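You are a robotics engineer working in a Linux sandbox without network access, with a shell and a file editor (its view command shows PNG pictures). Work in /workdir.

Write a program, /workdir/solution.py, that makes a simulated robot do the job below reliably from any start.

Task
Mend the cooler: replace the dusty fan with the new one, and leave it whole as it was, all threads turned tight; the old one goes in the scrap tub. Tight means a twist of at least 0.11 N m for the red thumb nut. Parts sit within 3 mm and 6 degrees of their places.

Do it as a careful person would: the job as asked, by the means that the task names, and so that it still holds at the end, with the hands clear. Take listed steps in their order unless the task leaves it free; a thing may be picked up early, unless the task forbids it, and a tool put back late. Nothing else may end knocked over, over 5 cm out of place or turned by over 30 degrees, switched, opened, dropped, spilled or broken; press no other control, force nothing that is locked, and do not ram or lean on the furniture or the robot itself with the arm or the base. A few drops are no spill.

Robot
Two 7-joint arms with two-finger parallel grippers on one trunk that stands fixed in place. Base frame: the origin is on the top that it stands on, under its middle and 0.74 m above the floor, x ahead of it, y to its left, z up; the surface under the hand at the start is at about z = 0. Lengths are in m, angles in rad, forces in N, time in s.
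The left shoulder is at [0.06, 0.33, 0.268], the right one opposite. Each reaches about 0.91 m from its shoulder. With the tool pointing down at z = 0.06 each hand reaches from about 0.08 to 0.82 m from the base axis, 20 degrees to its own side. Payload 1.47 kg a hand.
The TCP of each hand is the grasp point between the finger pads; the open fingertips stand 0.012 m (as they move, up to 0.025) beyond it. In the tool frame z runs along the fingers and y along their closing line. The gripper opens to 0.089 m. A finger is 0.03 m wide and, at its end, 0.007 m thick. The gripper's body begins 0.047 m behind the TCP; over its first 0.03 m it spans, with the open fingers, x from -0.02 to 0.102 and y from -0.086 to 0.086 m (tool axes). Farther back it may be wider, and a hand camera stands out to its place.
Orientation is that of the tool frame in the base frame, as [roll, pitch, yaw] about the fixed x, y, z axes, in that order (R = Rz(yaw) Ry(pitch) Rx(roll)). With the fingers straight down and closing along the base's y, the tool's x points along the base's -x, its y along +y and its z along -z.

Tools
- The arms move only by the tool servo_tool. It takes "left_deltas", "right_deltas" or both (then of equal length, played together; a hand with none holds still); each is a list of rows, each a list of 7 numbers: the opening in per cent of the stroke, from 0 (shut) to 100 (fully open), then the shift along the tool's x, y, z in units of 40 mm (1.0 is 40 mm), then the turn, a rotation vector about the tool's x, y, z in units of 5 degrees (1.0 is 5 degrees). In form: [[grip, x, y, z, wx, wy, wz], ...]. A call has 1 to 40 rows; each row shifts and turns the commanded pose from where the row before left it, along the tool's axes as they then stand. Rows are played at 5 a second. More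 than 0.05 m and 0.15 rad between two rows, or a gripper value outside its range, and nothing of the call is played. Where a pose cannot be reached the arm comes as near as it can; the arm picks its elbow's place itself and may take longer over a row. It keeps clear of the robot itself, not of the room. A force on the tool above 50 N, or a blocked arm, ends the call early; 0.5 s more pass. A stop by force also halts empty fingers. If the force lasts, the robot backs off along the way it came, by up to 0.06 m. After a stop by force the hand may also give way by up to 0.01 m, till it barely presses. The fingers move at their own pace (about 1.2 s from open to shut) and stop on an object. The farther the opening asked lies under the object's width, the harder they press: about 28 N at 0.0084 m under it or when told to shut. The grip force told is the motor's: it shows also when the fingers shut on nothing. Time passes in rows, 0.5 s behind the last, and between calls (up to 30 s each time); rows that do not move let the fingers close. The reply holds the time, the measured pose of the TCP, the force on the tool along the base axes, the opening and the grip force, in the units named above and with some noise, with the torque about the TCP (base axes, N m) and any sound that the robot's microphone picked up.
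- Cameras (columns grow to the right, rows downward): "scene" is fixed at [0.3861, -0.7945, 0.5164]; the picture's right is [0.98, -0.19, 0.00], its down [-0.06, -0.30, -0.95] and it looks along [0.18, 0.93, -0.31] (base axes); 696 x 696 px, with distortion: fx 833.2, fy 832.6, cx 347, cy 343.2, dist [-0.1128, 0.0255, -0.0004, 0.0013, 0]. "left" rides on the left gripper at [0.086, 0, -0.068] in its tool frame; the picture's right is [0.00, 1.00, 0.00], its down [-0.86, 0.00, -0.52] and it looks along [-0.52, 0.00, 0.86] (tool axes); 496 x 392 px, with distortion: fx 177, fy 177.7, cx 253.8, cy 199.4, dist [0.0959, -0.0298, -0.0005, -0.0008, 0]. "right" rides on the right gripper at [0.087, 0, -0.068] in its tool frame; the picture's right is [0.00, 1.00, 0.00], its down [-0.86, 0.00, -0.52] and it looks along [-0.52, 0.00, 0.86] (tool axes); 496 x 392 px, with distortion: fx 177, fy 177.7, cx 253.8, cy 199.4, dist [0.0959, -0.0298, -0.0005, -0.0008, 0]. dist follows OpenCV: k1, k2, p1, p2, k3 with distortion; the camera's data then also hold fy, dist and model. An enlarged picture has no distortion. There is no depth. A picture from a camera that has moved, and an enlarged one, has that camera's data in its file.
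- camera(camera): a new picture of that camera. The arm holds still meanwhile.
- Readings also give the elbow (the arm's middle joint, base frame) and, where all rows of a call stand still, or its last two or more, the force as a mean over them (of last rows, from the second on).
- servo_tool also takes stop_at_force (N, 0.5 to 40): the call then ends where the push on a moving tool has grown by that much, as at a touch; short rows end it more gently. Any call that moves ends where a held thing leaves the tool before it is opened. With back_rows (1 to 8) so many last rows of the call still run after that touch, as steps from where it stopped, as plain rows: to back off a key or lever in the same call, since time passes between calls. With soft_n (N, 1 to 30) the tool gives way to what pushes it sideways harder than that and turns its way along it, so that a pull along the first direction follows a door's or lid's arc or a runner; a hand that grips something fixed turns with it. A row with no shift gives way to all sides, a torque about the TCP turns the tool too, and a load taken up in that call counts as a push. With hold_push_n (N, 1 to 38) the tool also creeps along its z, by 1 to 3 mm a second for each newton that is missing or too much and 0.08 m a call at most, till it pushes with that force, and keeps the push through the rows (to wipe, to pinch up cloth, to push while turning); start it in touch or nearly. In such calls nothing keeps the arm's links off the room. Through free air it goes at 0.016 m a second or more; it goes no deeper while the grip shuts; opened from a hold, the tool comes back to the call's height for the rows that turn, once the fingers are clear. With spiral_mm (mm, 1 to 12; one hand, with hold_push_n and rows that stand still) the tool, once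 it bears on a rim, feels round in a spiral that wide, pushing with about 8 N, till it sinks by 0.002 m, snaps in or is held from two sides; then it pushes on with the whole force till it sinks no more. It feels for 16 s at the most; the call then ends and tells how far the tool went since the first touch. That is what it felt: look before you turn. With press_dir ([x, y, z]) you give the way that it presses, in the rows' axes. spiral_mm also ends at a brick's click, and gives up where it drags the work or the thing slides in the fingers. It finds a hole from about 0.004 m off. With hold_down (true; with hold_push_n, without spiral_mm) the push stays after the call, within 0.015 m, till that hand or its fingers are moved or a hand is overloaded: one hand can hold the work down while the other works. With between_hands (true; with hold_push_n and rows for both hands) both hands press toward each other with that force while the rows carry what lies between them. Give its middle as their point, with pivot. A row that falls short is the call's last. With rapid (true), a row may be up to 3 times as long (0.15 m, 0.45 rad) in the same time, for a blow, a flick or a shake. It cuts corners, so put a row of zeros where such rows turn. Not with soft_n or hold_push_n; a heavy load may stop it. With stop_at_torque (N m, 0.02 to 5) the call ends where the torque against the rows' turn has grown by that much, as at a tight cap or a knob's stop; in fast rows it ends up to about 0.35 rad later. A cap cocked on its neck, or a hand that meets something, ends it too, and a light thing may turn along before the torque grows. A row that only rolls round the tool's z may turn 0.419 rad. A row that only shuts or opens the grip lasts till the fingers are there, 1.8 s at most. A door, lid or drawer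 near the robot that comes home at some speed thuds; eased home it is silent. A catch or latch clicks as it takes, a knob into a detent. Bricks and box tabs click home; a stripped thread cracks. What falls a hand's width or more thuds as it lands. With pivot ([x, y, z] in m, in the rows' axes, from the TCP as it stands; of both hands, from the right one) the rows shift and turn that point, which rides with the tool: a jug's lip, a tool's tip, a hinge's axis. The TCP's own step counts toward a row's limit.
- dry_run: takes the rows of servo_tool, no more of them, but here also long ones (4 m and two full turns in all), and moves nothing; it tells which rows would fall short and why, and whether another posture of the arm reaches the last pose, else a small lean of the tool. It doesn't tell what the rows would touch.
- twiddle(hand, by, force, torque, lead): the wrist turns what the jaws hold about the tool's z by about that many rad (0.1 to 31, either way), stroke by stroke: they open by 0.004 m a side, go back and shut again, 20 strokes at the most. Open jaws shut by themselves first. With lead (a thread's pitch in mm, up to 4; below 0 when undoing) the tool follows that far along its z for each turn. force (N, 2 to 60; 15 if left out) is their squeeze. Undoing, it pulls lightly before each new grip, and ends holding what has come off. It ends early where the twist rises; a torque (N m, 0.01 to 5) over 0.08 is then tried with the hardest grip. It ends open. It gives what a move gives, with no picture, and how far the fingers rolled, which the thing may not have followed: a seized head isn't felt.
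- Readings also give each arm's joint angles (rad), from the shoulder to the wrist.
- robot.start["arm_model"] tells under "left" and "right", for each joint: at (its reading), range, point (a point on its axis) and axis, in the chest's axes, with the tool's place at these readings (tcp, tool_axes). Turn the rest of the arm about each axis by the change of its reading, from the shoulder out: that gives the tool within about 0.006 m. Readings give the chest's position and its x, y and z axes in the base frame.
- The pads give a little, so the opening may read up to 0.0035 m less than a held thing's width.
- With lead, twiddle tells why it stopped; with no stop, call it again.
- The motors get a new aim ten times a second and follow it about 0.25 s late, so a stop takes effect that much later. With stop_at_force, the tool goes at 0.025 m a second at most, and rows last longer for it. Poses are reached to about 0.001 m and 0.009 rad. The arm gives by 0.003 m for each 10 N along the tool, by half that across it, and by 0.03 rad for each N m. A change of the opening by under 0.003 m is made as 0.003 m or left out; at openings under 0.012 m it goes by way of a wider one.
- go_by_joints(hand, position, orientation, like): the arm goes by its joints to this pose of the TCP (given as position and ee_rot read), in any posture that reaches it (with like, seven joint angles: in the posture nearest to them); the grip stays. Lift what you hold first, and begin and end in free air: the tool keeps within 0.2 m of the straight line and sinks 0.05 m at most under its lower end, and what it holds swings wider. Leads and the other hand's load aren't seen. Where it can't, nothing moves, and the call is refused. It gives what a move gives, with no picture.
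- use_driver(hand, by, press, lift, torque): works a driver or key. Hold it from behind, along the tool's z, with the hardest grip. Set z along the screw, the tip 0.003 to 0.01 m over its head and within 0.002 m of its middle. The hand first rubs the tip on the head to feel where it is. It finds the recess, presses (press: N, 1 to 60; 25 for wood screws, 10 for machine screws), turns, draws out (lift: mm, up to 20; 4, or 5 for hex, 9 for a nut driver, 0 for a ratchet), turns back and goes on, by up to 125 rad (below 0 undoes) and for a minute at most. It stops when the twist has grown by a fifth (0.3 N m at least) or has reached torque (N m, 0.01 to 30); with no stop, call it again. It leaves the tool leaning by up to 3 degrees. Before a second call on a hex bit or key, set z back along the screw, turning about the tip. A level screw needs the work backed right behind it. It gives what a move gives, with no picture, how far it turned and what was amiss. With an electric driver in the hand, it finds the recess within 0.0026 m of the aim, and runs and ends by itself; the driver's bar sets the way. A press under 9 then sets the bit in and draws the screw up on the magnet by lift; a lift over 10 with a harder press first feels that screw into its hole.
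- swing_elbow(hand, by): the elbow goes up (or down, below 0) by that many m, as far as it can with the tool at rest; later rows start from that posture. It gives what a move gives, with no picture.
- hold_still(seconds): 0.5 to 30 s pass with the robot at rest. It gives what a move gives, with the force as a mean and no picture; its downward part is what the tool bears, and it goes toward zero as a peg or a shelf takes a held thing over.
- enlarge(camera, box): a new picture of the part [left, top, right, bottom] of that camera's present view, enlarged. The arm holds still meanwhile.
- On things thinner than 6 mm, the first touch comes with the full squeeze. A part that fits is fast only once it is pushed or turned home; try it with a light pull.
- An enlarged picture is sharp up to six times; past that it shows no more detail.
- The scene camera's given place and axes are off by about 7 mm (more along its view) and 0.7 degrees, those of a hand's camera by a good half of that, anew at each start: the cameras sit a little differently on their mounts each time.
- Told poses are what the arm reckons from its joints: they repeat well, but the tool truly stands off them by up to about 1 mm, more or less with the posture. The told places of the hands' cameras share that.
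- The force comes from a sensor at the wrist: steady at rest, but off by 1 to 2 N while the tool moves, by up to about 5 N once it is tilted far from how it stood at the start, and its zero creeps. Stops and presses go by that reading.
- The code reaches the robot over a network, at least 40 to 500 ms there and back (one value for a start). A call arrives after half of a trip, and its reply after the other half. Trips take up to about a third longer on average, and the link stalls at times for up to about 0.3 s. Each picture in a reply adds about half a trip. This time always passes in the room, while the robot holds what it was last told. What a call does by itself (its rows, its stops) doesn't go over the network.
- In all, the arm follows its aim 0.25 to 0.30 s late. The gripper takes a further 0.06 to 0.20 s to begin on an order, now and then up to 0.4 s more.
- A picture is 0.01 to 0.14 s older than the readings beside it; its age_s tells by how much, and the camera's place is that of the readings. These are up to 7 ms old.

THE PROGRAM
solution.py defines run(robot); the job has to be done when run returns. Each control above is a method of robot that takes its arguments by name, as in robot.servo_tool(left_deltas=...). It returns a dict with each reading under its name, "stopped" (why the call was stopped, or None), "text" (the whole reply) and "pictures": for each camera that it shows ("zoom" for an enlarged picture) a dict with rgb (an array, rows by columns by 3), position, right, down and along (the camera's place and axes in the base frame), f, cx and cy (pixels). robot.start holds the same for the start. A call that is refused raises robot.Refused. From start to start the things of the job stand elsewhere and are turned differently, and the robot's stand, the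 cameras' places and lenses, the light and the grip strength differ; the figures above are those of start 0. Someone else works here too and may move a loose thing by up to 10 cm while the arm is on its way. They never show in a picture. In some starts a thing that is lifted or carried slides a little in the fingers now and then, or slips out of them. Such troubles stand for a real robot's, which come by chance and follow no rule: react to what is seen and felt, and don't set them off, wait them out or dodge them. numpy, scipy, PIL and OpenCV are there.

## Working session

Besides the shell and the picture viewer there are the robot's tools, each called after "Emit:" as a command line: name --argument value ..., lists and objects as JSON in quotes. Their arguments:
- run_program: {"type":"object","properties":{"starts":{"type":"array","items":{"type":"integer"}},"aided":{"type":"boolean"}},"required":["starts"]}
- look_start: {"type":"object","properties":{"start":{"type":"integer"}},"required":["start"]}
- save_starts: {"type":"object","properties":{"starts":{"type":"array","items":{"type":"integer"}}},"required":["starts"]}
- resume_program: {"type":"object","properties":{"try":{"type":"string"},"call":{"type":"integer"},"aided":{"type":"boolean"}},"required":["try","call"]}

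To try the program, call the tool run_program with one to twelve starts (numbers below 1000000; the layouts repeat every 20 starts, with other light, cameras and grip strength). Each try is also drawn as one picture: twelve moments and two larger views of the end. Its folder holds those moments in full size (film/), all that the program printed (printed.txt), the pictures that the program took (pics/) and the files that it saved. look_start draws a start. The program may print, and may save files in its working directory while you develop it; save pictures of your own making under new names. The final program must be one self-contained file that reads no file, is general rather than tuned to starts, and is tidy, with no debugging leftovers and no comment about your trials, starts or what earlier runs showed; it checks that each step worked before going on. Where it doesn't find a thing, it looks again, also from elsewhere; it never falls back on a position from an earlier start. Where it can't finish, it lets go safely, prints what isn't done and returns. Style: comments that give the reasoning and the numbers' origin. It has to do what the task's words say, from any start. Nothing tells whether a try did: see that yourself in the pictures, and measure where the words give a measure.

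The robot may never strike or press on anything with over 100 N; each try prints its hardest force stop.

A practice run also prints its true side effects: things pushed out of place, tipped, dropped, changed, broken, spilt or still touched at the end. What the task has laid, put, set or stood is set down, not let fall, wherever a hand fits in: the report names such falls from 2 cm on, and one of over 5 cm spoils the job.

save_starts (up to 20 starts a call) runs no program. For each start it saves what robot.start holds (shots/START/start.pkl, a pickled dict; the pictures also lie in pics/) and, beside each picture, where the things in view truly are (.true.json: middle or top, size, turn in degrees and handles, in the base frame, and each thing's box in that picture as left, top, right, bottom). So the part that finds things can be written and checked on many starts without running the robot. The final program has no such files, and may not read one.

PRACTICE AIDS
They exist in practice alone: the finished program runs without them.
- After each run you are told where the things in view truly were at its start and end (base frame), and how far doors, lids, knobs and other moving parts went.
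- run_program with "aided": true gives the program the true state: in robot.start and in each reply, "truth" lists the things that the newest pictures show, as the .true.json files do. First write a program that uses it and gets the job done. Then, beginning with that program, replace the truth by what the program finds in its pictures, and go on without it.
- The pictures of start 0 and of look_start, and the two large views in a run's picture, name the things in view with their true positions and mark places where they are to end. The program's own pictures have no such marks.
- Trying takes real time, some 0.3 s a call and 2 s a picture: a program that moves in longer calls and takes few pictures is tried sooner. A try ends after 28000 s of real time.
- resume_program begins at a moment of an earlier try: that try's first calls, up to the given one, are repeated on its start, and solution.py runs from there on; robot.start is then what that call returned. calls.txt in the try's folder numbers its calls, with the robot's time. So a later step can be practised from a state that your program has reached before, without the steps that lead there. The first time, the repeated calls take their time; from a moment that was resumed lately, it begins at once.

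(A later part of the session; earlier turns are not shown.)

```bash
cd /workdir; ls; ls runs | tail -5; wc -l src/*.py; cat build.sh; cat dev/hook.py; cat dev/mk.py; cat dev/lg.sh
```

```text
build.sh
dev
lastrun.sh
mont.py
pics
runs
shots
solution.py
src
start0
view
026_start109
027_start109
028_start109
029_start109
030_start109
  138 src/a_geometry.py
  144 src/b_shapes.py
  224 src/c_vision.py
  118 src/c_vision2.py
  139 src/d_hand.py
  869 src/e_job.py
 1632 total
#!/bin/bash
cd /workdir; cat src/[a-z]_*.py > solution.py; [ "$1" = dev ] && cat dev/hook.py $2 >> solution.py; python3 -c "import ast;ast.parse(open('solution.py').read())"; wc -l solution.py

# ======================= dev hook
import time as _t, traceback as _tb, pickle as _pk
np.set_printoptions(precision=4,suppress=True,linewidth=220)
_log=open('log.txt','w',buffering=1); _S={'truth':[],'n':0,'t':0,'pic':0}
def LOG(*a): print(*a,file=_log)
_print=print
def print(*a,**k):
    _print(*a,**k)
    if 'file' not in k: _print('PRINT',*a,file=_log)
def _fmt(T): return '(%.4f %.4f %.4f y%.1f t%.1f)'%(*T[:3,3],yaw_of(T)/DEG,tilt_of(T)/DEG) if T is not None else 'None'
class _Proxy:
    def __init__(s,r): s._r=r; s.start=r.start; s.Refused=r.Refused
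    def __getattr__(s,n):
        f=getattr(s._r,n)
        def g(**k):
            r=f(**k); _S['n']+=1
            if r.get('truth'): _S['truth']=r['truth']
            o={a:b for a,b in k.items() if 'deltas' not in a}
            if 'left_position' in r and n!='camera':
                _S['t']=r['time_s']; _S['r']=r; rows=k.get('left_deltas') or k.get('right_deltas') or []
                LOG(f"  #{_S['n']} t{r['time_s']:.0f} {n[:5]} n{len(rows)} {o or ''} p={r['left_position']} r={np.degrees(r['left_ee_rot']).round(1)} F={r['left_contact_force']} Mz={r['left_moment'][2]} w={r['left_gripper_width']} g={r['left_gripper_force']} J={np.degrees(np.array(r['left_joint angles'])[[0,2,4,5,6]]).round().astype(int)}",r['stopped'] or '',*[x for x in r['text'].split('\n') if x.startswith(('sound','heard','fingers','note'))])
            else: LOG(f"  #{_S['n']} {n} {o}")
            return r
        return g
_NAMES={'dusty fan':'dusty fan','new fan':'new fan','dust filter':'blue dust filter','finger guard':'white finger guard','first thumb nut':'red thumb nut','second thumb nut':'red thumb nut','scrap tub':'scrap tub'}
def _err(part,T):
    c=[t for t in _S['truth'] if t['name']==_NAMES.get(part.name) and 'centre' in t]
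    if not c or T is None: return ''
    m=carry(T,np.array([0,0,-part.height/2])); t=min(c,key=lambda t:np.linalg.norm(m-t['centre']))
    return 'ERR %s yaw %.1f tilt %s'%(((m-t['centre'])*1e3).round(1),wrap(yaw_of(T)-t['yaw']*DEG,part.period)/DEG if part.period else 0,t['tilt'])
_sight=sightings
def sightings(view,part,*a,**k):
    r=_sight(view,part,*a,**k); LOG('    see',part.name,[round(float(s[0]),2) for s in r],*((_fmt(r[0][1]),_err(part,r[0][1])) if r else ())); return r
def _wrap(name,after=None):
    f=getattr(Job,name)
    def g(s,*a,**k):
        LOG(name.upper(),*[getattr(x,'name','') for x in a]); r=f(s,*a,**k)
        if after: LOG('   ->',after(s,r))
        return r
    setattr(Job,name,g)
for _n in ('park','scrap','fit','screw_on','tighten','search','survey','grasp','set_down','undo','recover','mind_the_elbow_','see_tub'):
    if hasattr(Job,_n): _wrap(_n)
_wrap('calibrate',lambda s,r:step_between(np.eye(4),s.mount)*([1e3]*3+[57.3]*3))
_wrap('see_cooler',lambda s,r:_fmt(s.plate.pose))
_wrap('see_held',lambda s,r:(r,(step_between(np.linalg.inv(s.grip_pose(s.held)),s.in_hand)*([1e3]*3+[57.3]*3)).round(1)))
_search=Job.search
def _s(s,part,*a,**k):
    _S.setdefault('lost',[]).append((_S['n'],part.name))
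    try: return _search(s,part,*a,**k)
    finally:
        c=[(t['centre'],t['yaw'],t['tilt']) for t in _S['truth'] if t['name']==_NAMES.get(part.name) and 'centre' in t]
        LOG('   TRUTH',part.name,c)
Job.search=_s
_locate=Job.locate
def _l(s,part):
    LOG('LOCATE',part.name)
    try: _locate(s,part)
    finally: LOG('   LOCATED',part.name,_fmt(part.pose),'up %.2f'%part.pose[2,2],_err(part,part.pose),[(t['centre'],t['tilt']) for t in _S['truth'] if t['name']==_NAMES.get(part.name) and 'centre' in t])
Job.locate=_l
_ff=find_fallen
def find_fallen(views,part,middle,half,others):
    r=_ff(views,part,middle,half,others); LOG('    FALLEN',len(views),_fmt(r),'share %.2f'%refine_solid(views,part,r)[0] if r is not None else '')
    _pk.dump(dict(views=[v.__dict__|{'smooth':None,'rgb':v.rgb.astype(np.uint8)} for v in views],name=part.name,middle=middle,others=others,truth=_S['truth']),open('fallen%d.pkl'%_S['n'],'wb')); return r
Job.put_right=(lambda f:lambda s,p:(LOG('PUT_RIGHT',p.name),f(s,p))[1])(Job.put_right)
_attempt=Job.attempt
def _a(s,step,*a):
    names={p.name:p.pose for p in s.parts+[s.plate]}
    _pk.dump(dict(poses=names,stack=[p.name for p in s.stack],screwed={p.name:v for p,v in s.screwed.items()},mount=s.mount,board=s.board,board_tint=s.board_tint,bare_cells=s.bare_cells,aim=s.hand.aim,opening=s.hand.opening,camera=s.camera),open('state%d.pkl'%_S['n'],'wb'))
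    LOG('STEP',_S['n'],step.__name__,*[getattr(x,'name',x) for x in a]); return _attempt(s,step,*a)
Job.attempt=_a
_play=Hand.play
def _p(s,poses,**k):
    r=_play(s,poses,**k)
    if not r and s.side=='left': LOG('      off',((s.pose[:3,3]-s.aim[:3,3])*1e3).round(1),(step_between(s.aim,s.pose)[3:]/DEG).round(1))
    return r
Hand.play=_p
_run=run
def run(robot):
    try: _run(_Proxy(robot))
    except Exception: _print(_tb.format_exc()[-300:]); LOG(_tb.format_exc())
    _print(*_S.get('notes',[]),'sim time',_S['t'],'calls',_S['n'],'cpu %.0f'%_t.process_time())
import sys,base64,pickle,subprocess
run,n,script=sys.argv[1:4]
st=pickle.load(open(f'/workdir/runs/{run}/state{n}.pkl','rb')); st['arm_model']=pickle.load(open('/workdir/shots/3/start.pkl','rb'))['arm_model']
open('/workdir/dev/_x.py','w').write('''
import base64
_ST=_pk.loads(base64.b64decode(%r))
def restore(robot):
    _S['n']=%d
    robot.start=dict(robot.hold_still(seconds=0.5)); robot.start['pictures']=robot.camera(camera='left')['pictures']; robot.start['arm_model']=_ST['arm_model']
    job=Job(robot); by={p.name:p for p in job.parts+[job.plate]}
    for k,v in _ST['poses'].items(): by[k].pose=v
    job.stack=[by[k] for k in _ST['stack']]; job.screwed={by[k]:v for k,v in _ST['screwed'].items()}
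    for k in ('mount','board','board_tint','bare_cells','camera'): setattr(job,k,_ST[k])
    job.hand.aim=_ST['aim']; job.hand.opening=_ST['opening']
    return job
'''%(base64.b64encode(pickle.dumps(st)),int(n))+open(script).read())
subprocess.run(['/workdir/build.sh','dev','dev/_x.py'])
#!/bin/bash
# lg.sh dir pattern nlines
awk -v p="$2" '$0~p{f=1} f' /workdir/runs/$1/log.txt | grep -v "SEE_\|enlarge\|\[\]" | sed 's/servo //; s/stop_at_force/saf/; s/(left hand)//; s/the force on the tool changed by as much as asked/FORCE/' | awk '/^      off/{printf "%s", substr($0,6); next} {printf "\n%s", $0}' | cut -c1-${4:-190} | head -${3:-30}
```

```bash
cd /workdir; cat src/e_job.py
```

```text
# ---------------------------------------------------------------------------- the job

CLEAR_Z = 0.112         # whatever travels stays above this: the nuts reach up to 0.106
SURVEY_Z = 0.30         # from here the hand's camera sees the whole board
OVERHEAD = 0.068        # with the TCP this far behind a thing, the camera looks straight down on it
FRONT = -45 * DEG       # hand yaw of choice: mid-range for the wrist, camera away from the leaflet
SQUEEZE = 0.009         # jaws told to go this far under a part's width hold it with their full 28 N
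PLAY = 0.015            # the jaws open this much wider than the part to be taken
TRIES = 12


class Job:
    def __init__(self, robot):
        self.robot = robot
        self.hand = Hand(robot, "left")
        self.wide = View(robot.start["pictures"]["left"])
        self.camera = np.linalg.inv(self.hand.pose) @ self.wide.told
        self.mount = np.eye(4)

        # Fingertips stay 2 mm or more above a part's underside, so they can set it down.
        self.old_fan = square_part("dusty fan", FAN, 0.025, is_dusty, PLATE_Z, 0.012)
        self.new_fan = square_part("new fan", FAN, 0.025, has_white_label, PLATE_Z, 0.012,
                                   (frame(25), is_dusty))
        self.filter = square_part("dust filter", FILTER, 0.009, is_blue, 0.078, 0.0065)
        self.guard = square_part("finger guard", GUARD, 0.007, is_white, 0.087, 0.005)
        self.nuts = [thumb_nut("first thumb nut"), thumb_nut("second thumb nut")]
        self.tub = Part("scrap tub", TUB, (0.058, 0.052), 0.028, np.pi,
                        rectangle(45, 40, -24, gap=20)[:, :3], is_yellow)
        self.plate = Part("cooler", PLATE, (0.062, 0.036), 0.003, np.pi, FRAME_FACE,
                          lambda face, middle: True, PLATE_Z - 0.003)
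        self.parts = [self.old_fan, self.new_fan, self.filter, self.guard, *self.nuts, self.tub]

        self.stack = [self.old_fan, self.filter, self.guard]    # on the studs, from below
        self.screwed = {}       # nut: the stud (-1 or 1) that it is on
        self.held = None
        self.in_hand = None     # the held part's pose in the tool frame
        self.astray = None      # a part that may have fallen and has to be found again
        self.board = self.board_tint = self.bare_cells = None
        self.dice = np.random.default_rng(0)

    # ------------------------------------------------------------------------ moving

    def cruise_z(self, *tools):
        """The TCP's height at which hand and load, turned so, pass over all on the board."""
        points = hand_outline(self.hand.width)
        if self.held:
            points = np.vstack([points, carry(self.in_hand, self.held.hull())])
        return CLEAR_Z - min((points @ tool[2, :3]).min() for tool in tools or [FINGERS_DOWN])

    def check_hold(self):
        """Jaws that have lost their part press on nothing and close farther."""
        part, hand = self.held, self.hand
        if part and (hand.squeeze < 5 or hand.width < 2 * part.half[0] - 0.004):
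            part.pose = levelled(hand.pose, BOARD_Z + part.height)
            self.held, self.astray = None, part
            raise Mishap(f"the {part.name} slipped out of the fingers")

    def rise(self, height=0.0):
        height = max(height, self.cruise_z(self.hand.aim))
        if self.hand.aim[2, 3] < height - MM:
            self.hand.move(at_height(self.hand.aim, height), 0.015)
        self.check_hold()

    def cross_to(self, goal):
        """Up and across, to the goal or to the cruising height over it."""
        hand = self.hand
        # A leaning hand is set upright before it turns, or the whole arm would swing round.
        way = [upright(pose) for pose in (hand.aim, goal) if tilt_of(pose) > 20 * DEG] + [goal]
        cruise = self.cruise_z(*[pose for a, b in zip([hand.aim, *way], way) for pose in hand.path(a, b)])
        self.rise(cruise)
        for pose in way:
            pose = at_height(pose, max(goal[2, 3], cruise))
            stopped = hand.arrive(pose)
            self.check_hold()
            if stopped or distance(hand.pose, pose) > 5 * MM:
                raise Mishap(f"the hand did not get where it was sent ({stopped})")

    def travel(self, goal):
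        """Up, across and down. Under the cruising height it goes gently and stops at a touch."""
        self.cross_to(goal)
        hand = self.hand
        if hand.aim[2, 3] > goal[2, 3] + 0.1 * MM:
            stopped = hand.play(hand.path(hand.aim, goal, 0.01) + [goal], stop_at_force=6)
            self.check_hold()
            if stopped:
                raise Mishap(f"the hand met something on its way down ({stopped})")

    def mind_the_elbow(self):
        """The arm picks its own posture and drifts in it; an empty hand can set that right."""
        hand = self.hand
        if not self.held and abs(hand.joints[0] + hand.bearing(hand.aim)) > 15 * DEG:
            # Going by the joints, the tool may sink by 5 cm.
            self.travel(flat(*hand.aim[:2, 3], self.cruise_z() + 0.06, FRONT) @ FINGERS_DOWN)
            with suppress(self.robot.Refused):
                hand.go_elbow_up(hand.aim)

    def blocks(self, ignore=()):
        """The known things on the board, as blocks."""
        blocks = []
        if self.plate.pose is not None and self.plate not in ignore:
            base = levelled(self.plate.pose, 0)
            blocks += [(base @ flat(*top), half) for top, half in COOLER_BLOCKS]
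        for part in self.parts:
            if part.pose is None or part in (*ignore, self.held, self.astray):
                continue
            if part is self.tub:
                blocks += [(part.pose @ flat(*top), half) for top, half in TUB_BLOCKS]
            else:
                blocks.append((part.pose, part.half))
        return blocks

    def leaflet_gap(self, points):
        """The leaflet stands 1 cm or more behind the board, leans back and is 0.27 m high."""
        _, y, z = carry(np.linalg.inv(self.board), points).T
        return np.min(np.maximum(BOARD_HALF[1] + 0.01 + 0.3 * z - y, z - 0.27))

    def clearance(self, tool, opening, ignore=()):
        """The least gap between the hand in this pose and the known things around it."""
        points = carry(tool, hand_outline(opening))
        return min([self.leaflet_gap(points), *gaps_to(points, self.blocks(ignore))])

    def best_tool_pose(self, tools, opening, ignore, yaw):
        """Of these poses the one with room enough that is nearest to this yaw."""
        def merit(tool):
            awkward = max(0.0, abs(yaw_of(tool)) - 130 * DEG)
            return (min(self.clearance(tool, opening, ignore), 0.02) - 0.1 * awkward
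                    - 0.002 * abs(wrap(yaw_of(tool) - yaw)))
        return max(tools, key=merit)

    # ------------------------------------------------------------------------ looking

    def zoom(self, plane, half):
        """An enlarged picture of a window of a plane."""
        hx, hy = np.broadcast_to(half, 2)
        outline = carry(plane, rectangle(hx / MM, hy / MM, gap=hx / MM / 4)[:, :3])
        pixels = self.wide.pixels(outline, self.hand.pose @ self.camera @ self.mount)
        size = np.array(self.wide.rgb.shape[1::-1])
        low = np.clip(pixels.min(0) - 2, 0, size - 40)
        high = np.clip(pixels.max(0) + 2, low + 39, size - 1)
        reply = self.robot.enlarge(camera="left", box=[int(v) for v in (*low, *high)])
        return View(reply["pictures"]["zoom"], self.mount)

    def wide_view(self):
        return View(self.robot.camera(camera="left")["pictures"]["left"], self.mount)

    def go_overhead(self, pose, yaw=FRONT, z=None):
        """Puts the camera straight over a thing."""
        z = self.cruise_z() + 0.01 if z is None else z
        self.travel(flat(pose[0, 3], pose[1, 3], z, yaw) @ flat(x=-OVERHEAD) @ FINGERS_DOWN)

    def look(self, part, window=0.015, view=None, spread=None):
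        """The part's pose if it shows near its last one, else None."""
        view = view or self.zoom(part.pose, np.add(part.half, window))
        if spread is None:
            spread = LYING if tilt_of(part.pose) < DEG else ANYHOW
        turns = np.arange(-9, 10, 1.5) * DEG if part.period else None
        seen = sightings(view, part, part.pose, window, spread=spread, turns=turns)
        return seen[0][1] if seen else None

    def find_work_area(self):
        """Clears the way of the idle hand and finds the board, first roughly, then from above."""
        idle = Hand(self.robot, "right")
        for hand in (idle, self.hand):
            hand.move(at_height(hand.aim, max(hand.aim[2, 3], SURVEY_Z + 0.03)))
        idle.move(flat(0.35, -0.30, SURVEY_Z + 0.03, yaw_of(idle.aim)) @ FINGERS_DOWN)
        views = [View(picture) for picture in self.robot.start["pictures"].values()]
        self.hand.go_elbow_up(flat(0.55, 0.28, SURVEY_Z + 0.03, FRONT) @ FINGERS_DOWN)
        self.board = find_board(views, (0.5, 0.0), 0.5)
        for y in (0.3, 0.1, -0.1):
            if self.board is None:
                self.travel(flat(0.5, y, SURVEY_Z + 0.05) @ FINGERS_DOWN)
                self.board = find_board([self.wide_view()], (0.5, y), 0.4)
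        if self.board is None:
            raise GiveUp("the project board was not found")
        self.map_board()

    def go_survey(self, along=0.0, across=0.0):
        self.travel(at_height(self.board @ flat(along, across, 0, -QUARTER), SURVEY_Z) @ FINGERS_DOWN)

    def map_board(self):
        """Finds the board's edges anew, and how much bare board lies around each spot on it."""
        self.go_survey()
        view = self.wide_view()
        board = find_board([view], self.board[:2, 3], 0.12)
        self.board = self.board if board is None else board
        cell = 0.004
        image, points = view.plan(self.board, BOARD_HALF, cell)
        self.board_tint = np.nanmedian(tint(image), axis=(0, 1))
        bare = np.pad(self.is_bare(image), 1).astype(np.uint8)
        room = cv2.distanceTransform(bare, cv2.DIST_L2, 5)[1:-1, 1:-1] * cell
        self.bare_cells = np.dstack([points[..., :2], room])[::3, ::3].reshape(-1, 3)

    def is_bare(self, image):
        """Shadows change the board's tint by under 0.1; grey things differ from it by 0.3."""
        return np.abs(tint(image) - self.board_tint).max(-1) < 0.15

    def board_views(self):
        """Enlarged pictures of the board and its margin, in three windows that overlap."""
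        half = np.array([0.13, BOARD_HALF[1] + 0.02])
        for along in (0.0, -0.23, 0.23):
            window = self.board @ flat(along)
            yield self.zoom(raised(window, 0.02), half + 0.04), window, half

    def spot(self, part, view, window, half):
        """Looks for a level part in a wide window. Notes its pose and tells whether it showed."""
        on_cooler = part is self.plate or part in self.stack
        z = (part.seat_z if on_cooler else BOARD_Z) + part.height
        # The other nut and the cooler's red binding post are not the nut that is sought.
        taken = self.blocks([part]) if part in self.nuts else []
        spread = ANYHOW * [1, 1, 1, 0.005, 0.005, 1]
        for _, pose in sightings(view, part, at_height(window, z), half, MM, spread):
            if np.all(gaps_to(flat(*pose[:2, 3], BOARD_Z)[None, :3, 3], taken) > 0.005):
                if part.pose is not None and part.period:
                    pose = turned_like(pose, part.pose, part.period)
                part.pose = levelled(pose, z)
                return True
        return False

    def survey(self, wanted):
        """Looks over the whole board for these parts, from several places if need be."""
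        for along, across in ((0, 0), (0.12, 0.06), (-0.12, 0.06), (0, -0.05)):
            self.go_survey(along, across)
            for view, window, half in self.board_views():
                wanted = [part for part in wanted if not self.spot(part, view, window, half)]
                if not wanted:
                    return
        raise Mishap(f"the {wanted[0].name} was not found")

    def search(self, part):
        """Finds a part that has been moved: first nearby, then anywhere on the board."""
        window = levelled(part.pose, BOARD_Z)
        for yaw in (FRONT, FRONT + QUARTER):
            self.go_overhead(window, yaw, z=0.24)
            if self.spot(part, self.zoom(raised(window, 0.04), 0.13), window, 0.11):
                return
        self.survey([part])

    def square_yaw(self, pose):
        """The hand yaw in line with a square thing that is nearest to the yaw of choice."""
        return FRONT + wrap(yaw_of(pose) - FRONT, QUARTER)

    def calibrate(self):
        """Finds how the camera truly sits on the hand: its told place is some 4 mm off.

        The guard is seen from five poses, three of them a quarter turn apart about the same
        axis. Only the right correction makes all five agree on where the guard is.
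        """
        guard, yaw = self.guard, self.square_yaw(self.guard.pose)
        views, finds = [], []
        for back, z, turn in ((OVERHEAD, 0.22, 0), (OVERHEAD, 0.15, 0), (0, 0.15, -QUARTER),
                              (0, 0.15, 0), (0, 0.15, QUARTER)):
            self.travel(flat(*guard.pose[:2, 3], z, yaw + turn) @ flat(x=-back) @ FINGERS_DOWN)
            views.append(self.zoom(guard.pose, 0.05))
            # The camera's error in height changes the guard's size in the picture by up to 6 %.
            seen = [s for dz in (-0.005, 0, 0.005)
                    for s in sightings(views[-1], guard, raised(guard.pose, dz), 0.02,
                                       spread=ANYHOW, turns=np.arange(-3, 4, 1.5) * DEG)]
            if not seen:
                self.search(guard)
                raise Mishap("the cooler was not where it had been seen")
            finds.append(find_edges(views[-1], GUARD, max(seen, key=lambda s: s[0])[1], 0.5 * MM))

        def residuals(x):
            pose = guard.pose @ flat(x[0], x[1], 0, x[2])
            return np.concatenate([misses(view, GUARD, pose, found, view.told @ nudge(x[3:]))
                                   for view, found in zip(views, finds)])

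        weight, x = np.concatenate([found[2] for found in finds]), np.zeros(9)
        for outlier in (10 * MM, MM, 0.25 * MM):
            x = adjust(residuals, weight, x, [0.05, 0.05, 0.2] + [5 * MM] * 3 + [0.01] * 3, outlier)
        each = np.split(np.abs(residuals(x)) * (weight > 0.5), len(views))
        if max(np.median(errors[errors > 0]) for errors in each) > 0.25 * MM:
            raise Mishap("the views of the guard do not agree")
        self.mount = nudge(x[3:])
        guard.pose = guard.pose @ flat(x[0], x[1], 0, x[2])

    def see_cooler(self, yaw=None):
        """Measures the cooler from above and sets the poses of all that sits on it.

        The topmost part shows where it is. The fins then give the exact pose: they are fixed
        to the studs, while the parts have some play on them.
        """
        top = self.stack[-1] if self.stack else self.plate
< truncated lines 285-564 >
...f(tool) ** 2
                       + 6 * max(0, tool[:2, 2] @ [np.cos(bearing), np.sin(bearing)] - 0.15)
                       + 8 * max(0, abs(wrap(yaw_of(tool) - bearing)) - 140 * DEG))
            out = np.array([0, 0, 1]) - tool[2, 1] * tool[:3, 1]
            for slide, reach in product(slides, reaches):
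                x, _, z = carry(np.linalg.inv(pitch(lean) @ flat(slide, 0, reach)), flank).T
                # How well the pad, 30 mm wide, covers the flank; the usual grip has about 1.
                cover = np.clip(np.minimum(0.015 - np.abs(x), -z) / 0.003, 0, 1).mean()
                cover *= (300 * depth if part.period else 1.3)
                if cover < 0.15:
                    continue
                grip = axes @ flat(slide, 0, reach - finger_reach(width))
                points = carry(part.pose @ grip, outline)
                points = np.vstack([points, points + 0.02 * out, points + 0.05 * out])
                tight = np.maximum(0, 1 - gaps_to(points, blocks) / 0.004)
                cost = (awkward + 0.6 / cover + 25 * np.hypot(slide, min(reach, 0))
                        + 8 * np.sum(tight ** 2) - 100 * min(0, self.leaflet_gap(points)))
                yield cost, grip, lean, out

    def rests(self, part, grip, lean):
        """The ways to set a part down from this grip: the cost of each, the tool's pose with the
        part over the origin, and whether the part then stands on edge."""
        fingers, hull = finger_outline(2 * part.half[0]), carry(np.linalg.inv(grip), part.hull())
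        # From 12 degrees a part settles flat. One that is upside down has to be stood on edge
        # first, as the camera lets the hand lean only some 30 degrees one way and 60 the other.
        for flat_at in (0, 180) if part.underside is None else (0,):
            for angle, cost in ((0, 0), (-12, 1), (12, 1), (-90, 12), (90, 12)):
                tip = wrap(lean - (flat_at + angle) * DEG)
                if abs(tip) > 63 * DEG:
                    continue
                # The wrist is to lean toward the table's edge, where nothing stands.
                tool = flat(yaw=(85 if tip > 0 else -95) * DEG) @ FINGERS_DOWN @ pitch(tip)
                foot, tips, body = ((points @ tool[2, :3]).min() for points in (hull, fingers, BODY_OUTLINE))
                drop = max(0.0, foot - tips)
                if body > foot - drop + 0.005 and drop < 0.012:
                    middle = part.middle(tool @ np.linalg.inv(grip))
                    tool[:3, 3] = [*-middle[:2, 3], BOARD_Z - foot + drop]
                    yield cost + tip ** 2 + 400 * drop, tool, abs(angle) == 90

    def put_right(self, part):
        """Moves a part from wherever it lies to a free spot, flat or at least a step nearer to
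        that. A little chance in the costs keeps a grip that fails from being tried for ever."""
        ways = [(cost + more + self.dice.uniform(0, 0.5), grip, out, rest, on_edge)
                for cost, grip, lean, out in sorted(self.regrips(part), key=lambda way: way[0])[:600]
                for more, rest, on_edge in self.rests(part, grip, lean)]
        cost, grip, out, rest, on_edge = min(ways, key=lambda way: way[0], default=[np.inf] * 5)
        if cost > (10 if self.in_tub(part) and part is self.old_fan else 60):
            return False
        tool = part.pose @ grip
        self.hand.opening = 2 * part.half[0] + 0.009
        self.mind_the_elbow()
        self.travel(flat(*(0.05 * out)) @ tool)
        self.close_on(part, tool, self.hand.aim)
        self.lift_off(part, grip)
        next_grip = flat(0, 0, 0.06, 85 * DEG) @ FINGERS_DOWN @ pitch(-30 * DEG)
        while self.held:
            with suppress(Mishap):      # it is then put elsewhere or, if it fell, looked for
                self.set_down(self.free_spot(rest, *[next_grip] * on_edge) @ rest)
        return True

    def recover(self):
        """Finds the part that is astray and sees to it that it can be taken the usual way."""
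        part = self.astray
        self.screwed.pop(part, None)
        if part in self.stack:
            self.stack.remove(part)
        for _ in range(6):
            self.locate(part)
            z, level = part.pose[2, 3], part.pose[2, 2] > np.cos((3 if part.period else 8) * DEG)
            if part.period:
                seat = self.seat(part)
                if (level and distance(part.pose, seat) < 2.5 * MM
                        and abs(wrap(yaw_of(part.pose) - yaw_of(seat), QUARTER)) < 3 * DEG):
                    self.stack.append(part)
                    break
            elif level and z > STUD_Z:
                stud = min((-1, 1), key=lambda stud: apart(part.pose, self.seat(part, stud)))
                if apart(part.pose, self.seat(part, stud)) < 2 * MM:
                    self.screwed[part] = stud
                    break
            if level and abs(z - part.height - BOARD_Z) < 2 * MM:
                part.pose = levelled(part.pose, BOARD_Z + part.height)
                if self.usual_grip(part)[1] > 0.005:
                    break
            if not self.put_right(part):
                if part is self.old_fan and self.in_tub(part):
                    break
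                raise GiveUp(f"the {part.name} lies where it cannot be gripped")
        else:
            raise GiveUp(f"the {part.name} could not be laid flat")
        self.astray = None

    # ------------------------------------------------------------------------ the studs

    def aim_at_studs(self, stud, turns):
        """Brings the held part 4 mm over the studs. Gives the tool's pose with the part seated.

        The cooler was measured before the part was fetched. A slanting look at the fins, past
        the part, shows whether it has moved since.
        """
        part, ignore = self.held, [self.plate, *self.stack]
        lift = STUD_Z + 0.004 - part.seat_z
        tool = self.tool_for(self.seat(part, stud), turns, ignore)
        self.travel(raised(tool, lift + 0.006))
        plate, share = refine(self.zoom(self.plate.pose, 0.07), HEAT_SINK, self.plate.pose, LYING)
        if share < 0.45 or apart(plate, self.plate.pose) > MM:
            self.see_cooler(yaw_of(tool))
            self.travel(raised(self.tool_for(self.seat(part, stud), turns, ignore), lift + 0.006))
        if not self.see_held():
            self.park(part)
            raise Mishap(f"the {part.name} sat askew in the fingers")
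        tool = self.tool_for(self.seat(part, stud), turns, ignore)
        self.hand.move(raised(tool, lift))
        self.check_hold()
        return tool

    def fit(self, part):
        """Lowers a fan, the filter or the guard over both studs onto its seat."""
        hand = self.hand
        if part not in self.stack:
            self.see_cooler()
            self.take(part)
            tool = self.aim_at_studs(0, self.turns(part))
            touched = hand.move(raised(tool, -0.004), 0.002, stop_at_force=5)
            self.check_hold()
            if touched and hand.pose[2, 3] > tool[2, 3] + 1.5 * MM:
                # The holes have about 0.7 mm of play; from farther off they have to be felt for.
                hand.play([hand.aim] * 2, hold_push_n=5, spiral_mm=2)
                self.check_hold()
            if not touched or hand.pose[2, 3] > tool[2, 3] + 1.5 * MM:
                raise Mishap(f"the {part.name} did not slide down the studs")
            self.let_go()
            self.stack.append(part)
        part.pose = self.seat(part)
        self.astray = part      # unless it is seen in its place
        self.see_cooler()
        self.astray = None

    def undo(self, nut):
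        """Turns a gripped nut off its stud: five turns, of which a call does two and a half."""
        for _ in range(4):
            stopped, _ = self.hand.twiddle(by=-31, lead=-PITCH_MM, force=20)
            if stopped:
                break
        if not stopped or "come off" not in stopped:
            self.astray = nut
            raise Mishap(f"the {nut.name} did not come off ({stopped})")
        self.hand.opening = 2 * nut.half[0] - SQUEEZE
        nut.pose = self.hand.pose @ np.linalg.inv(self.grip_pose(nut))
        del self.screwed[nut]

    def holds_fast(self, free):
        """Whether the held nut resists a light pull. The whole cooler weighs 9 N and tips at
        about 4, so the pull goes by millimetres and ends at 1.5 N."""
        hand = self.hand
        neutral = at_height(hand.aim, hand.pose[2, 3])
        for dz in np.arange(1, 5) * MM:
            hand.move(raised(neutral, dz))
            self.check_hold()
            if hand.lift - free < -1.5:
                hand.move(neutral)
                return True
        return False

    def screw_on(self, nut, stud):
        """Starts a nut on its stud and runs it down to the guard."""
        hand = self.hand
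        self.see_cooler()
        # From this yaw the wrist can roll the 200 degrees that catch the thread.
        self.take(nut, QUARTER)
        tool = self.aim_at_studs(stud, [QUARTER - yaw_of(self.plate.pose)])
        free = hand.lift
        touched = hand.move(tool, 0.001, stop_at_force=3)   # the stud's tip is 4 mm above that
        self.check_hold()
        if not touched:
            raise Mishap(f"the {nut.name} missed its stud")
        hand.roll(200 * DEG, 8 * DEG, self.in_hand @ FINGERS_DOWN, hold_push_n=4)
        if not self.holds_fast(free):
            raise Mishap(f"the {nut.name} did not catch its thread")
        self.let_go()
        self.screwed[nut] = stud
        # The nut may have sat off the tool's axis, about which the strokes will turn.
        hand.move(levelled(nut.pose, nut.pose[2, 3]) @ self.grip_pose(nut))
        turned = 0.0
        for _ in range(3):
            stopped, rolled = hand.twiddle(by=31, lead=PITCH_MM, force=15, torque=0.16)
            turned += rolled
            if stopped:
                break
        # It is some 26 rad down to the guard; a nut that binds much sooner is cross-threaded.
        if not stopped or "twist" not in stopped or turned < 15:
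            self.astray = nut
            raise Mishap(f"the {nut.name} did not run down to the guard ({stopped})")
        nut.pose = self.seat(nut, stud)
        hand.jaws(2 * nut.half[0] + PLAY)
        self.rise()

    def tighten(self, nut):
        """Turns a nut on, with the hardest grip, till it is felt to withstand 0.14 N m.

        Between steps the wrist gives back part of its twist, so each reading is a lower bound;
        the readings' noise is under 0.02. The knurl slips in the pads at about 0.2 N m, which
        keeps the thread from harm.
        """
        hand = self.hand
        free = hand.twist
        self.grasp(nut, 45 * DEG)
        twist = 0.0
        for _ in range(24):
            hand.roll(4 * DEG, 2 * DEG)
            twist = max(twist, hand.twist - free)
            if twist >= 0.14:
                break
        hand.jaws(2 * nut.half[0] + PLAY)
        self.rise()
        if twist < 0.125:
            raise Mishap(f"the {nut.name} is not tight")

    # ------------------------------------------------------------------------ the whole

    def get_bearings(self):
        self.survey([self.guard, self.new_fan, self.tub])
        self.calibrate()
        for part in self.stack:
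            part.pose = levelled(self.guard.pose, part.seat_z + part.height)
        view = self.see_cooler()
        # The cooler's frame is to have the yellow resistors on its right.
        resistors = np.array([(x, -0.046, 0.037) for x in (-0.048, -0.04, 0.04, 0.048)])
        self.plate.pose = max(
            (self.plate.pose @ flat(yaw=turn) for turn in (0, np.pi)),
            key=lambda pose: np.nansum(view.sample(view.pixels(carry(levelled(pose, 0), resistors))) @ [0, 1, -1]))
        for nut, stud in zip(self.nuts, (-1, 1)):
            nut.pose = self.seat(nut, stud)
            if self.look(nut, 0.003, view) is None:
                raise Mishap("the thumb nuts do not show on their studs")
            self.screwed[nut] = stud

    def inspect(self):
        view = self.see_cooler()
        for nut in self.nuts:
            if self.look(nut, 0.002, view) is None:
                raise Mishap(f"the {nut.name} does not show on its stud")

    def plan(self):
        first, second = self.nuts
        return [("find the board", self.find_work_area),
                ("find the cooler, the new fan and the tub", self.get_bearings),
                ("take off the first thumb nut", self.park, first),
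                ("take off the second thumb nut", self.park, second),
                ("take off the finger guard", self.park, self.guard),
                ("take off the dust filter", self.park, self.filter),
                ("put the dusty fan in the scrap tub", self.scrap, self.old_fan),
                ("fit the new fan", self.fit, self.new_fan),
                ("fit the dust filter", self.fit, self.filter),
                ("fit the finger guard", self.fit, self.guard),
                ("screw on the first thumb nut", self.screw_on, first, -1),
                ("screw on the second thumb nut", self.screw_on, second, 1),
                ("tighten the first thumb nut", self.tighten, first),
                ("tighten the second thumb nut", self.tighten, second),
                ("check the cooler", self.inspect)]

    def open_up(self):
        """Frees the empty hand from whatever it may be touching."""
        if not self.held and self.hand.aim[2, 3] < self.cruise_z(self.hand.aim) - MM:
            self.hand.jaws(min(FULL_OPENING, self.hand.width + 0.008))
        self.rise()

    def attempt(self, step, *arguments):
        for _ in range(TRIES):
            try:
                if self.astray:
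                    self.recover()
                if self.board is not None:
                    self.open_up()
                    self.mind_the_elbow()
                return step(*arguments)
            except Mishap as mishap:
                print(f"Trying again: {mishap}.")
        raise GiveUp("it went wrong too often")

    def withdraw(self):
        """Leaves the hand empty and well above the work."""
        hand = self.hand
        if self.held:
            foot = carry(hand.aim @ self.in_hand, self.held.hull())[:, 2].min()
            tool = flat(*-hand.aim[:2, 3], BOARD_Z - foot) @ hand.aim
            with suppress(Mishap, GiveUp):
                self.set_down(self.free_spot(tool) @ tool)
        if self.held:
            hand.move(at_height(hand.aim, BOARD_Z), 0.005, stop_at_force=3)
            self.let_go()
        self.open_up()
        self.rise(0.25)


def run(robot):
    job = Job(robot)
    steps = job.plan()
    try:
        while steps:
            job.attempt(*steps[0][1:])
            steps.pop(0)
        print("The cooler is mended.")
    except (GiveUp, robot.Refused) as reason:
        print(f"Stopped: {reason}. Not done: {'; '.join(step[0] for step in steps)}.")
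    job.withdraw()
```

```bash
cd /workdir; sed -n 283,568p src/e_job.py
```

```text
        """
        top = self.stack[-1] if self.stack else self.plate
        for _ in range(3):
            self.go_overhead(top.pose, self.square_yaw(top.pose) if yaw is None else yaw)
            view = self.zoom(levelled(top.pose, PLATE_Z), 0.07)
            seen = self.look(top, 0.012, view)
            if seen is not None:
                plate = levelled(seen, PLATE_Z)
                if self.plate.pose is not None:
                    plate = turned_like(plate, self.plate.pose, QUARTER)
                fits = [refine(view, HEAT_SINK, plate @ flat(yaw=turn), LYING + [0, 0, MM, 0, 0, 0])
                        for turn in (0, QUARTER)]
                plate, share = max(fits, key=lambda fit: fit[1])
                if share > GOOD_FIT and apart(plate, seen) < 1.5 * MM:
                    self.plate.pose = levelled(plate, PLATE_Z)
                    for part in [*self.stack, *self.screwed]:
                        seat = self.seat(part, self.screwed.get(part, 0))
                        part.pose = at_height(seat, part.pose[2, 3])
                    return view
            self.search(top)
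        raise Mishap("the cooler could not be measured")

    def seat(self, part, stud=0):
        """A part's pose when it sits in its place on the cooler; a nut's on the given stud."""
        offset = stud * STUD_OFFSET
        return at_height(self.plate.pose @ flat(offset, offset), part.seat_z + part.height)

    def see_held(self):
        """Measures how the held part sits in the fingers; it may slide at any time."""
        part = self.held
        expected = self.hand.pose @ self.in_hand
        view = self.zoom(expected, np.add(part.half, 0.012))
        # The pads leave a part free only to slide between them and to tip about their normal.
        spread = [5 * MM, 0.5 * MM, 3 * MM, 0.3 * DEG, 5 * DEG, 0.3 * DEG]
        best = (0, None)
        for drop, tip in [(0, 0), (0.004, 0)] + [(0.002, a * DEG) for a in (-8, 8, -16, 16, -26, 26)]:
            plane = expected @ nudge([0, 0, -drop, 0, tip, 0])
            seen = sightings(view, part, plane, (0.012, 0.003), spread=spread, turns=[0.0])
            best = max([best, *seen], key=lambda s: s[0])
            if best[0] > 0.66:
                break
        if best[1] is None:
            return False
        self.in_hand = np.linalg.inv(self.hand.pose) @ best[1]
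        return True

    # ------------------------------------------------------------------------ taking and leaving

    @staticmethod
    def grip_pose(part):
        """The tool's pose in a part's frame when it holds it."""
        return flat(z=finger_reach(2 * part.half[0]) - part.bite) @ FINGERS_DOWN

    @staticmethod
    def turns(part):
        return np.arange(0, 2 * np.pi, part.period or np.pi / 6)

    def usual_grip(self, part, yaw=FRONT):
        """The tool's pose for taking a level part from above, and the room around the hand."""
        opening = 2 * part.half[0] + PLAY
        ignore = [part, self.plate, *self.stack] if self.on_cooler(part) else [part]
        tools = [part.pose @ flat(yaw=turn) @ self.grip_pose(part) for turn in self.turns(part)]
        tool = self.best_tool_pose(tools, opening, ignore, yaw)
        return tool, self.clearance(tool, opening, ignore)

    def on_cooler(self, part):
        return part in self.stack or part in self.screwed

    def close_on(self, part, tool, hover):
        """Goes in by way of a pose above the part and shuts the jaws on it."""
        hand, width = self.hand, 2 * part.half[0]
        if hand.play(hand.path(hand.aim, hover) + hand.path(hover, tool, 0.005), stop_at_force=6):
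            raise Mishap(f"the fingers met something beside the {part.name}")
        hand.jaws(width - SQUEEZE)
        if abs(hand.width - width) > 2 * MM:
            raise Mishap(f"the jaws did not close on the {part.name}")

    def grasp(self, part, yaw=FRONT):
        """Closes the jaws on a level part, after a last look from just above it."""
        on_cooler = self.on_cooler(part)
        hover = flat(z=-part.bite - 0.02)
        if not on_cooler:
            self.astray = part      # unless it is gripped in the end
        for _ in range(3):
            if on_cooler:
                self.see_cooler()
            tool, room = self.usual_grip(part, yaw)
            if room < 0.002 and not on_cooler:
                raise Mishap(f"the {part.name} lies too near to something else")
            grip = np.linalg.inv(part.pose) @ tool
            self.hand.opening = 2 * part.half[0] + PLAY
            self.travel(tool @ hover)
            seen = self.look(part)
            if seen is not None and apart(seen, part.pose) < (2 * MM if on_cooler else 6 * MM):
                part.pose = part.pose if on_cooler else seen
                self.close_on(part, part.pose @ grip, part.pose @ grip @ hover)
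                self.astray = None
                return
            if seen is not None and not on_cooler:
                part.pose = seen
            elif not on_cooler:
                self.search(part)
        raise Mishap(f"the {part.name} does not stay where it is seen")

    def lift_off(self, part, grip):
        """Lifts a gripped part slowly past the studs; if it jams, the cooler is not to come along."""
        self.held, self.in_hand = part, np.linalg.inv(grip)
        lift = STUD_Z + 0.003 - carry(part.pose, part.hull())[:, 2].min()
        jammed = self.hand.move(raised(self.hand.aim, max(lift, 0)), 0.005, stop_at_force=10)
        self.check_hold()
        if jammed:
            self.let_go()
            self.astray = part
            raise Mishap(f"the {part.name} is caught")

    def take(self, part, yaw=FRONT):
        """Has the part in the hand afterwards, lifted clear."""
        if self.held is not part:
            self.grasp(part, yaw)
            if self.on_cooler(part):
                if part in self.screwed:
                    self.undo(part)
                else:
                    self.stack.remove(part)
                self.lift_off(part, self.grip_pose(part))
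            self.held, self.in_hand = part, np.linalg.inv(self.grip_pose(part))
        self.rise()

    def let_go(self):
        part, self.held = self.held, None
        part.pose = self.hand.pose @ self.in_hand
        self.hand.jaws(2 * part.half[0] + 0.01)

    def tool_for(self, pose, turns, ignore=()):
        """The tool's pose that brings the held part to this pose, turned by one of these turns.
        The least turn of the hand is preferred, so that parts go back the way round they were."""
        tools = [pose @ flat(yaw=turn) @ np.linalg.inv(self.in_hand) for turn in turns]
        return self.best_tool_pose(tools, 2 * self.held.half[0] + 0.01, ignore, yaw_of(self.hand.aim))

    def set_down(self, tool):
        """Lowers the held part till it touches, and lets go if that is about where it should."""
        part, hand = self.held, self.hand
        self.cross_to(tool)
        touched = (hand.move(raised(tool, 0.008), 0.01, stop_at_force=6)
                   or hand.move(raised(tool, -0.008), 0.001, stop_at_force=2.5))
        self.check_hold()
        early = hand.pose[2, 3] - tool[2, 3]
        if not touched or early > 0.02:
            raise Mishap(f"the {part.name} did not come to stand")
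        self.let_go()
        part.pose = levelled(part.pose, (tool @ self.in_hand)[2, 3])
        if abs(early) > 0.004:
            self.astray = part      # it may have toppled
        self.rise()

    def free_spot(self, *tools):
        """Of tool poses that hold the part over the origin: the shift to the spot nearest to the
        cooler with bare board all round and room for the hand. No spot is given out twice."""
        part = self.held
        radius = np.hypot(*part.half) if part.period else part.half[0]
        x, y, room = self.bare_cells.T
        for other in self.parts:
            if other is not part:
                gap = np.hypot(x - other.pose[0, 3], y - other.pose[1, 3]) - np.hypot(*other.half)
                room = np.minimum(room, gap)
        cost = (np.hypot(x - self.plate.pose[0, 3], y - self.plate.pose[1, 3])
                + 20 * np.maximum(0, radius + 0.035 - room))
        for k in np.argsort(cost):
            spot = flat(x[k], y[k])
            if room[k] > radius + 0.005 and all(
                    self.clearance(spot @ tool, 2 * part.half[0] + PLAY) > 0.015 for tool in tools):
                self.bare_cells = self.bare_cells[np.hypot(x - x[k], y - y[k]) > 0.02]
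                return spot
        raise GiveUp(f"there is no room on the board for the {part.name}")

    def park(self, part):
        """Lays a part on a free spot of the board."""
        self.take(part)
        yaw = np.clip(self.hand.wound(self.hand.aim), -120 * DEG, 120 * DEG)
        pose = flat(0, 0, BOARD_Z + part.height, yaw)
        pose = self.free_spot(self.tool_for(pose, [0])) @ pose
        self.cross_to(self.tool_for(pose, [0]))
        # The held part hides the board from 2 cm behind the spot on.
        image, _ = self.wide_view().plan(levelled(pose, BOARD_Z) @ flat(0.012), 0.024, 0.002)
        if self.is_bare(image).mean() < 0.95:
            raise Mishap(f"the spot chosen for the {part.name} is taken")
        self.see_held()
        self.set_down(self.tool_for(pose, [0]))

    def in_tub(self, part):
        x, y, z = (np.linalg.inv(self.tub.pose) @ part.middle(part.pose))[:3, 3]
        return self.held is not part and max(abs(x), abs(y)) < 0.04 and z < 0.003

    def see_tub(self):
        tub = self.tub
        for _ in range(3):
            self.go_overhead(tub.pose, self.square_yaw(tub.pose))
            view = self.zoom(tub.pose, np.add(tub.half, 0.02))
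            seen = self.look(tub, 0.02, view)
            if seen is not None:
                tub.pose = seen
                return view
            self.search(tub)
        raise Mishap("the tub could not be measured")

    def scrap(self, part):
        """Sets a part down in the tub, with the jaws opening along the tub's longer side."""
        if self.in_tub(part):
            return
        self.take(part)
        self.see_tub()
        self.see_held()
        floor = levelled(self.tub.pose, TUB_FLOOR_Z + part.height)
        self.set_down(self.tool_for(floor, (QUARTER, -QUARTER), ignore=[self.tub]))
        view = self.see_tub()
        part.pose = levelled(self.tub.pose, floor[2, 3])
        if self.look(part, 0.02, view) is None:
            self.astray = part
            raise Mishap(f"the {part.name} does not show in the tub")
        self.astray = None

    # ------------------------------------------------------------------------ what has fallen

    def views_around(self, place):
        """Pictures of a place from above and, at 45 degrees, from the sides that have room."""
        middle = levelled(place, 0.04)
        tools = [flat(*middle[:2, 3], 0.24, FRONT) @ flat(x=-OVERHEAD) @ FINGERS_DOWN]
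        # The last shift puts the place on the camera's axis, 0.27 m away.
        tools += [flat(*middle[:3, 3], yaw * DEG) @ FINGERS_DOWN @ pitch(-15 * DEG) @ flat(0.054, 0, -0.164)
                  for yaw in (-145, -90, -35, 20, 75)]
        self.open_up()
        self.hand.opening = FULL_OPENING
        self.mind_the_elbow()
        views = []
        for tool in tools:
            if self.clearance(tool, FULL_OPENING) > 0.005:
                with suppress(Mishap):      # out of reach
                    self.travel(tool)
                    views.append(self.zoom(flat(*middle[:3, 3], yaw_of(tool)), 0.12))
        return views

    def locate(self, part):
        """Finds a part that may lie any way: where it was lost, else all over the board."""
        alike = self.nuts if part in self.nuts else [self.plate, *self.parts]
        others = [other.pose for other in alike if other is not part and other.period == part.period]
        places = [self.board @ flat(x, y) for x in (-0.24, -0.08, 0.08, 0.24) for y in (-0.08, 0.08)]
        places = [part.pose] + sorted(places, key=lambda place: apart(place, part.pose))
        found = None
        while places:
            place = places.pop(0)
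            views = self.views_around(place)
            pose = find_fallen(views, part, [*place[:2, 3], 0.06], (0.11, 0.11, 0.055),
                               others + [self.plate.pose] * bool(part.period)) if len(views) > 1 else None
            if pose is not None:
                # From the window's edge it shows in few of the pictures, so look once more.
                places = [pose] if found is None and apart(pose, place) > 0.08 else []
                found = pose
        if found is None:
            raise GiveUp(f"the {part.name} is lost")
        part.pose = found

    def regrips(self, part):
        """All ways to grip a part as it lies: the cost of each, the tool's pose in the part's
        frame, how far the hand leans from its usual grip, and the way out from the part."""
        width, opening = 2 * part.half[0], 2 * part.half[0] + 0.009
        outline = np.vstack([hand_outline(opening), finger_outline(width)])
        blocks = self.blocks() + [(self.board, BOARD_HALF), (flat(), (9, 9))]
        # Where the pads can bear: on a square part's sides, or along a line of a nut's knurl.
        length, depth = (0.027, part.height) if part.period else (0.0, 0.008)
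        flank = np.array(list(product(np.linspace(-length, length, 19), [0],
                                      np.linspace(-depth / 2, depth / 2, 9))))
        slides = np.linspace(-1, 1, 9) * (0.024 if part.period else 0.012)
        reaches = np.arange(-0.024 if part.period else 0.0, 0.009, 0.0015)
        for turn, lean in product(self.turns(part), np.arange(-180, 180, 15) * DEG):
            axes = flat(z=-depth / 2, yaw=turn) @ FINGERS_DOWN @ pitch(lean)
            tool = part.pose @ axes
            if tool[2, 2] > -0.45:
                continue
            # Fingers that point away from the shoulder stretch the wrist straight, and then the
            # arm has to swing; so it does beyond the wrist's range.
            bearing = self.hand.bearing(tool)
            awkward = (tilt_of(tool) ** 2
                       + 6 * max(0, tool[:2, 2] @ [np.cos(bearing), np.sin(bearing)] - 0.15)
                       + 8 * max(0, abs(wrap(yaw_of(tool) - bearing)) - 140 * DEG))
            out = np.array([0, 0, 1]) - tool[2, 1] * tool[:3, 1]
            for slide, reach in product(slides, reaches):
```

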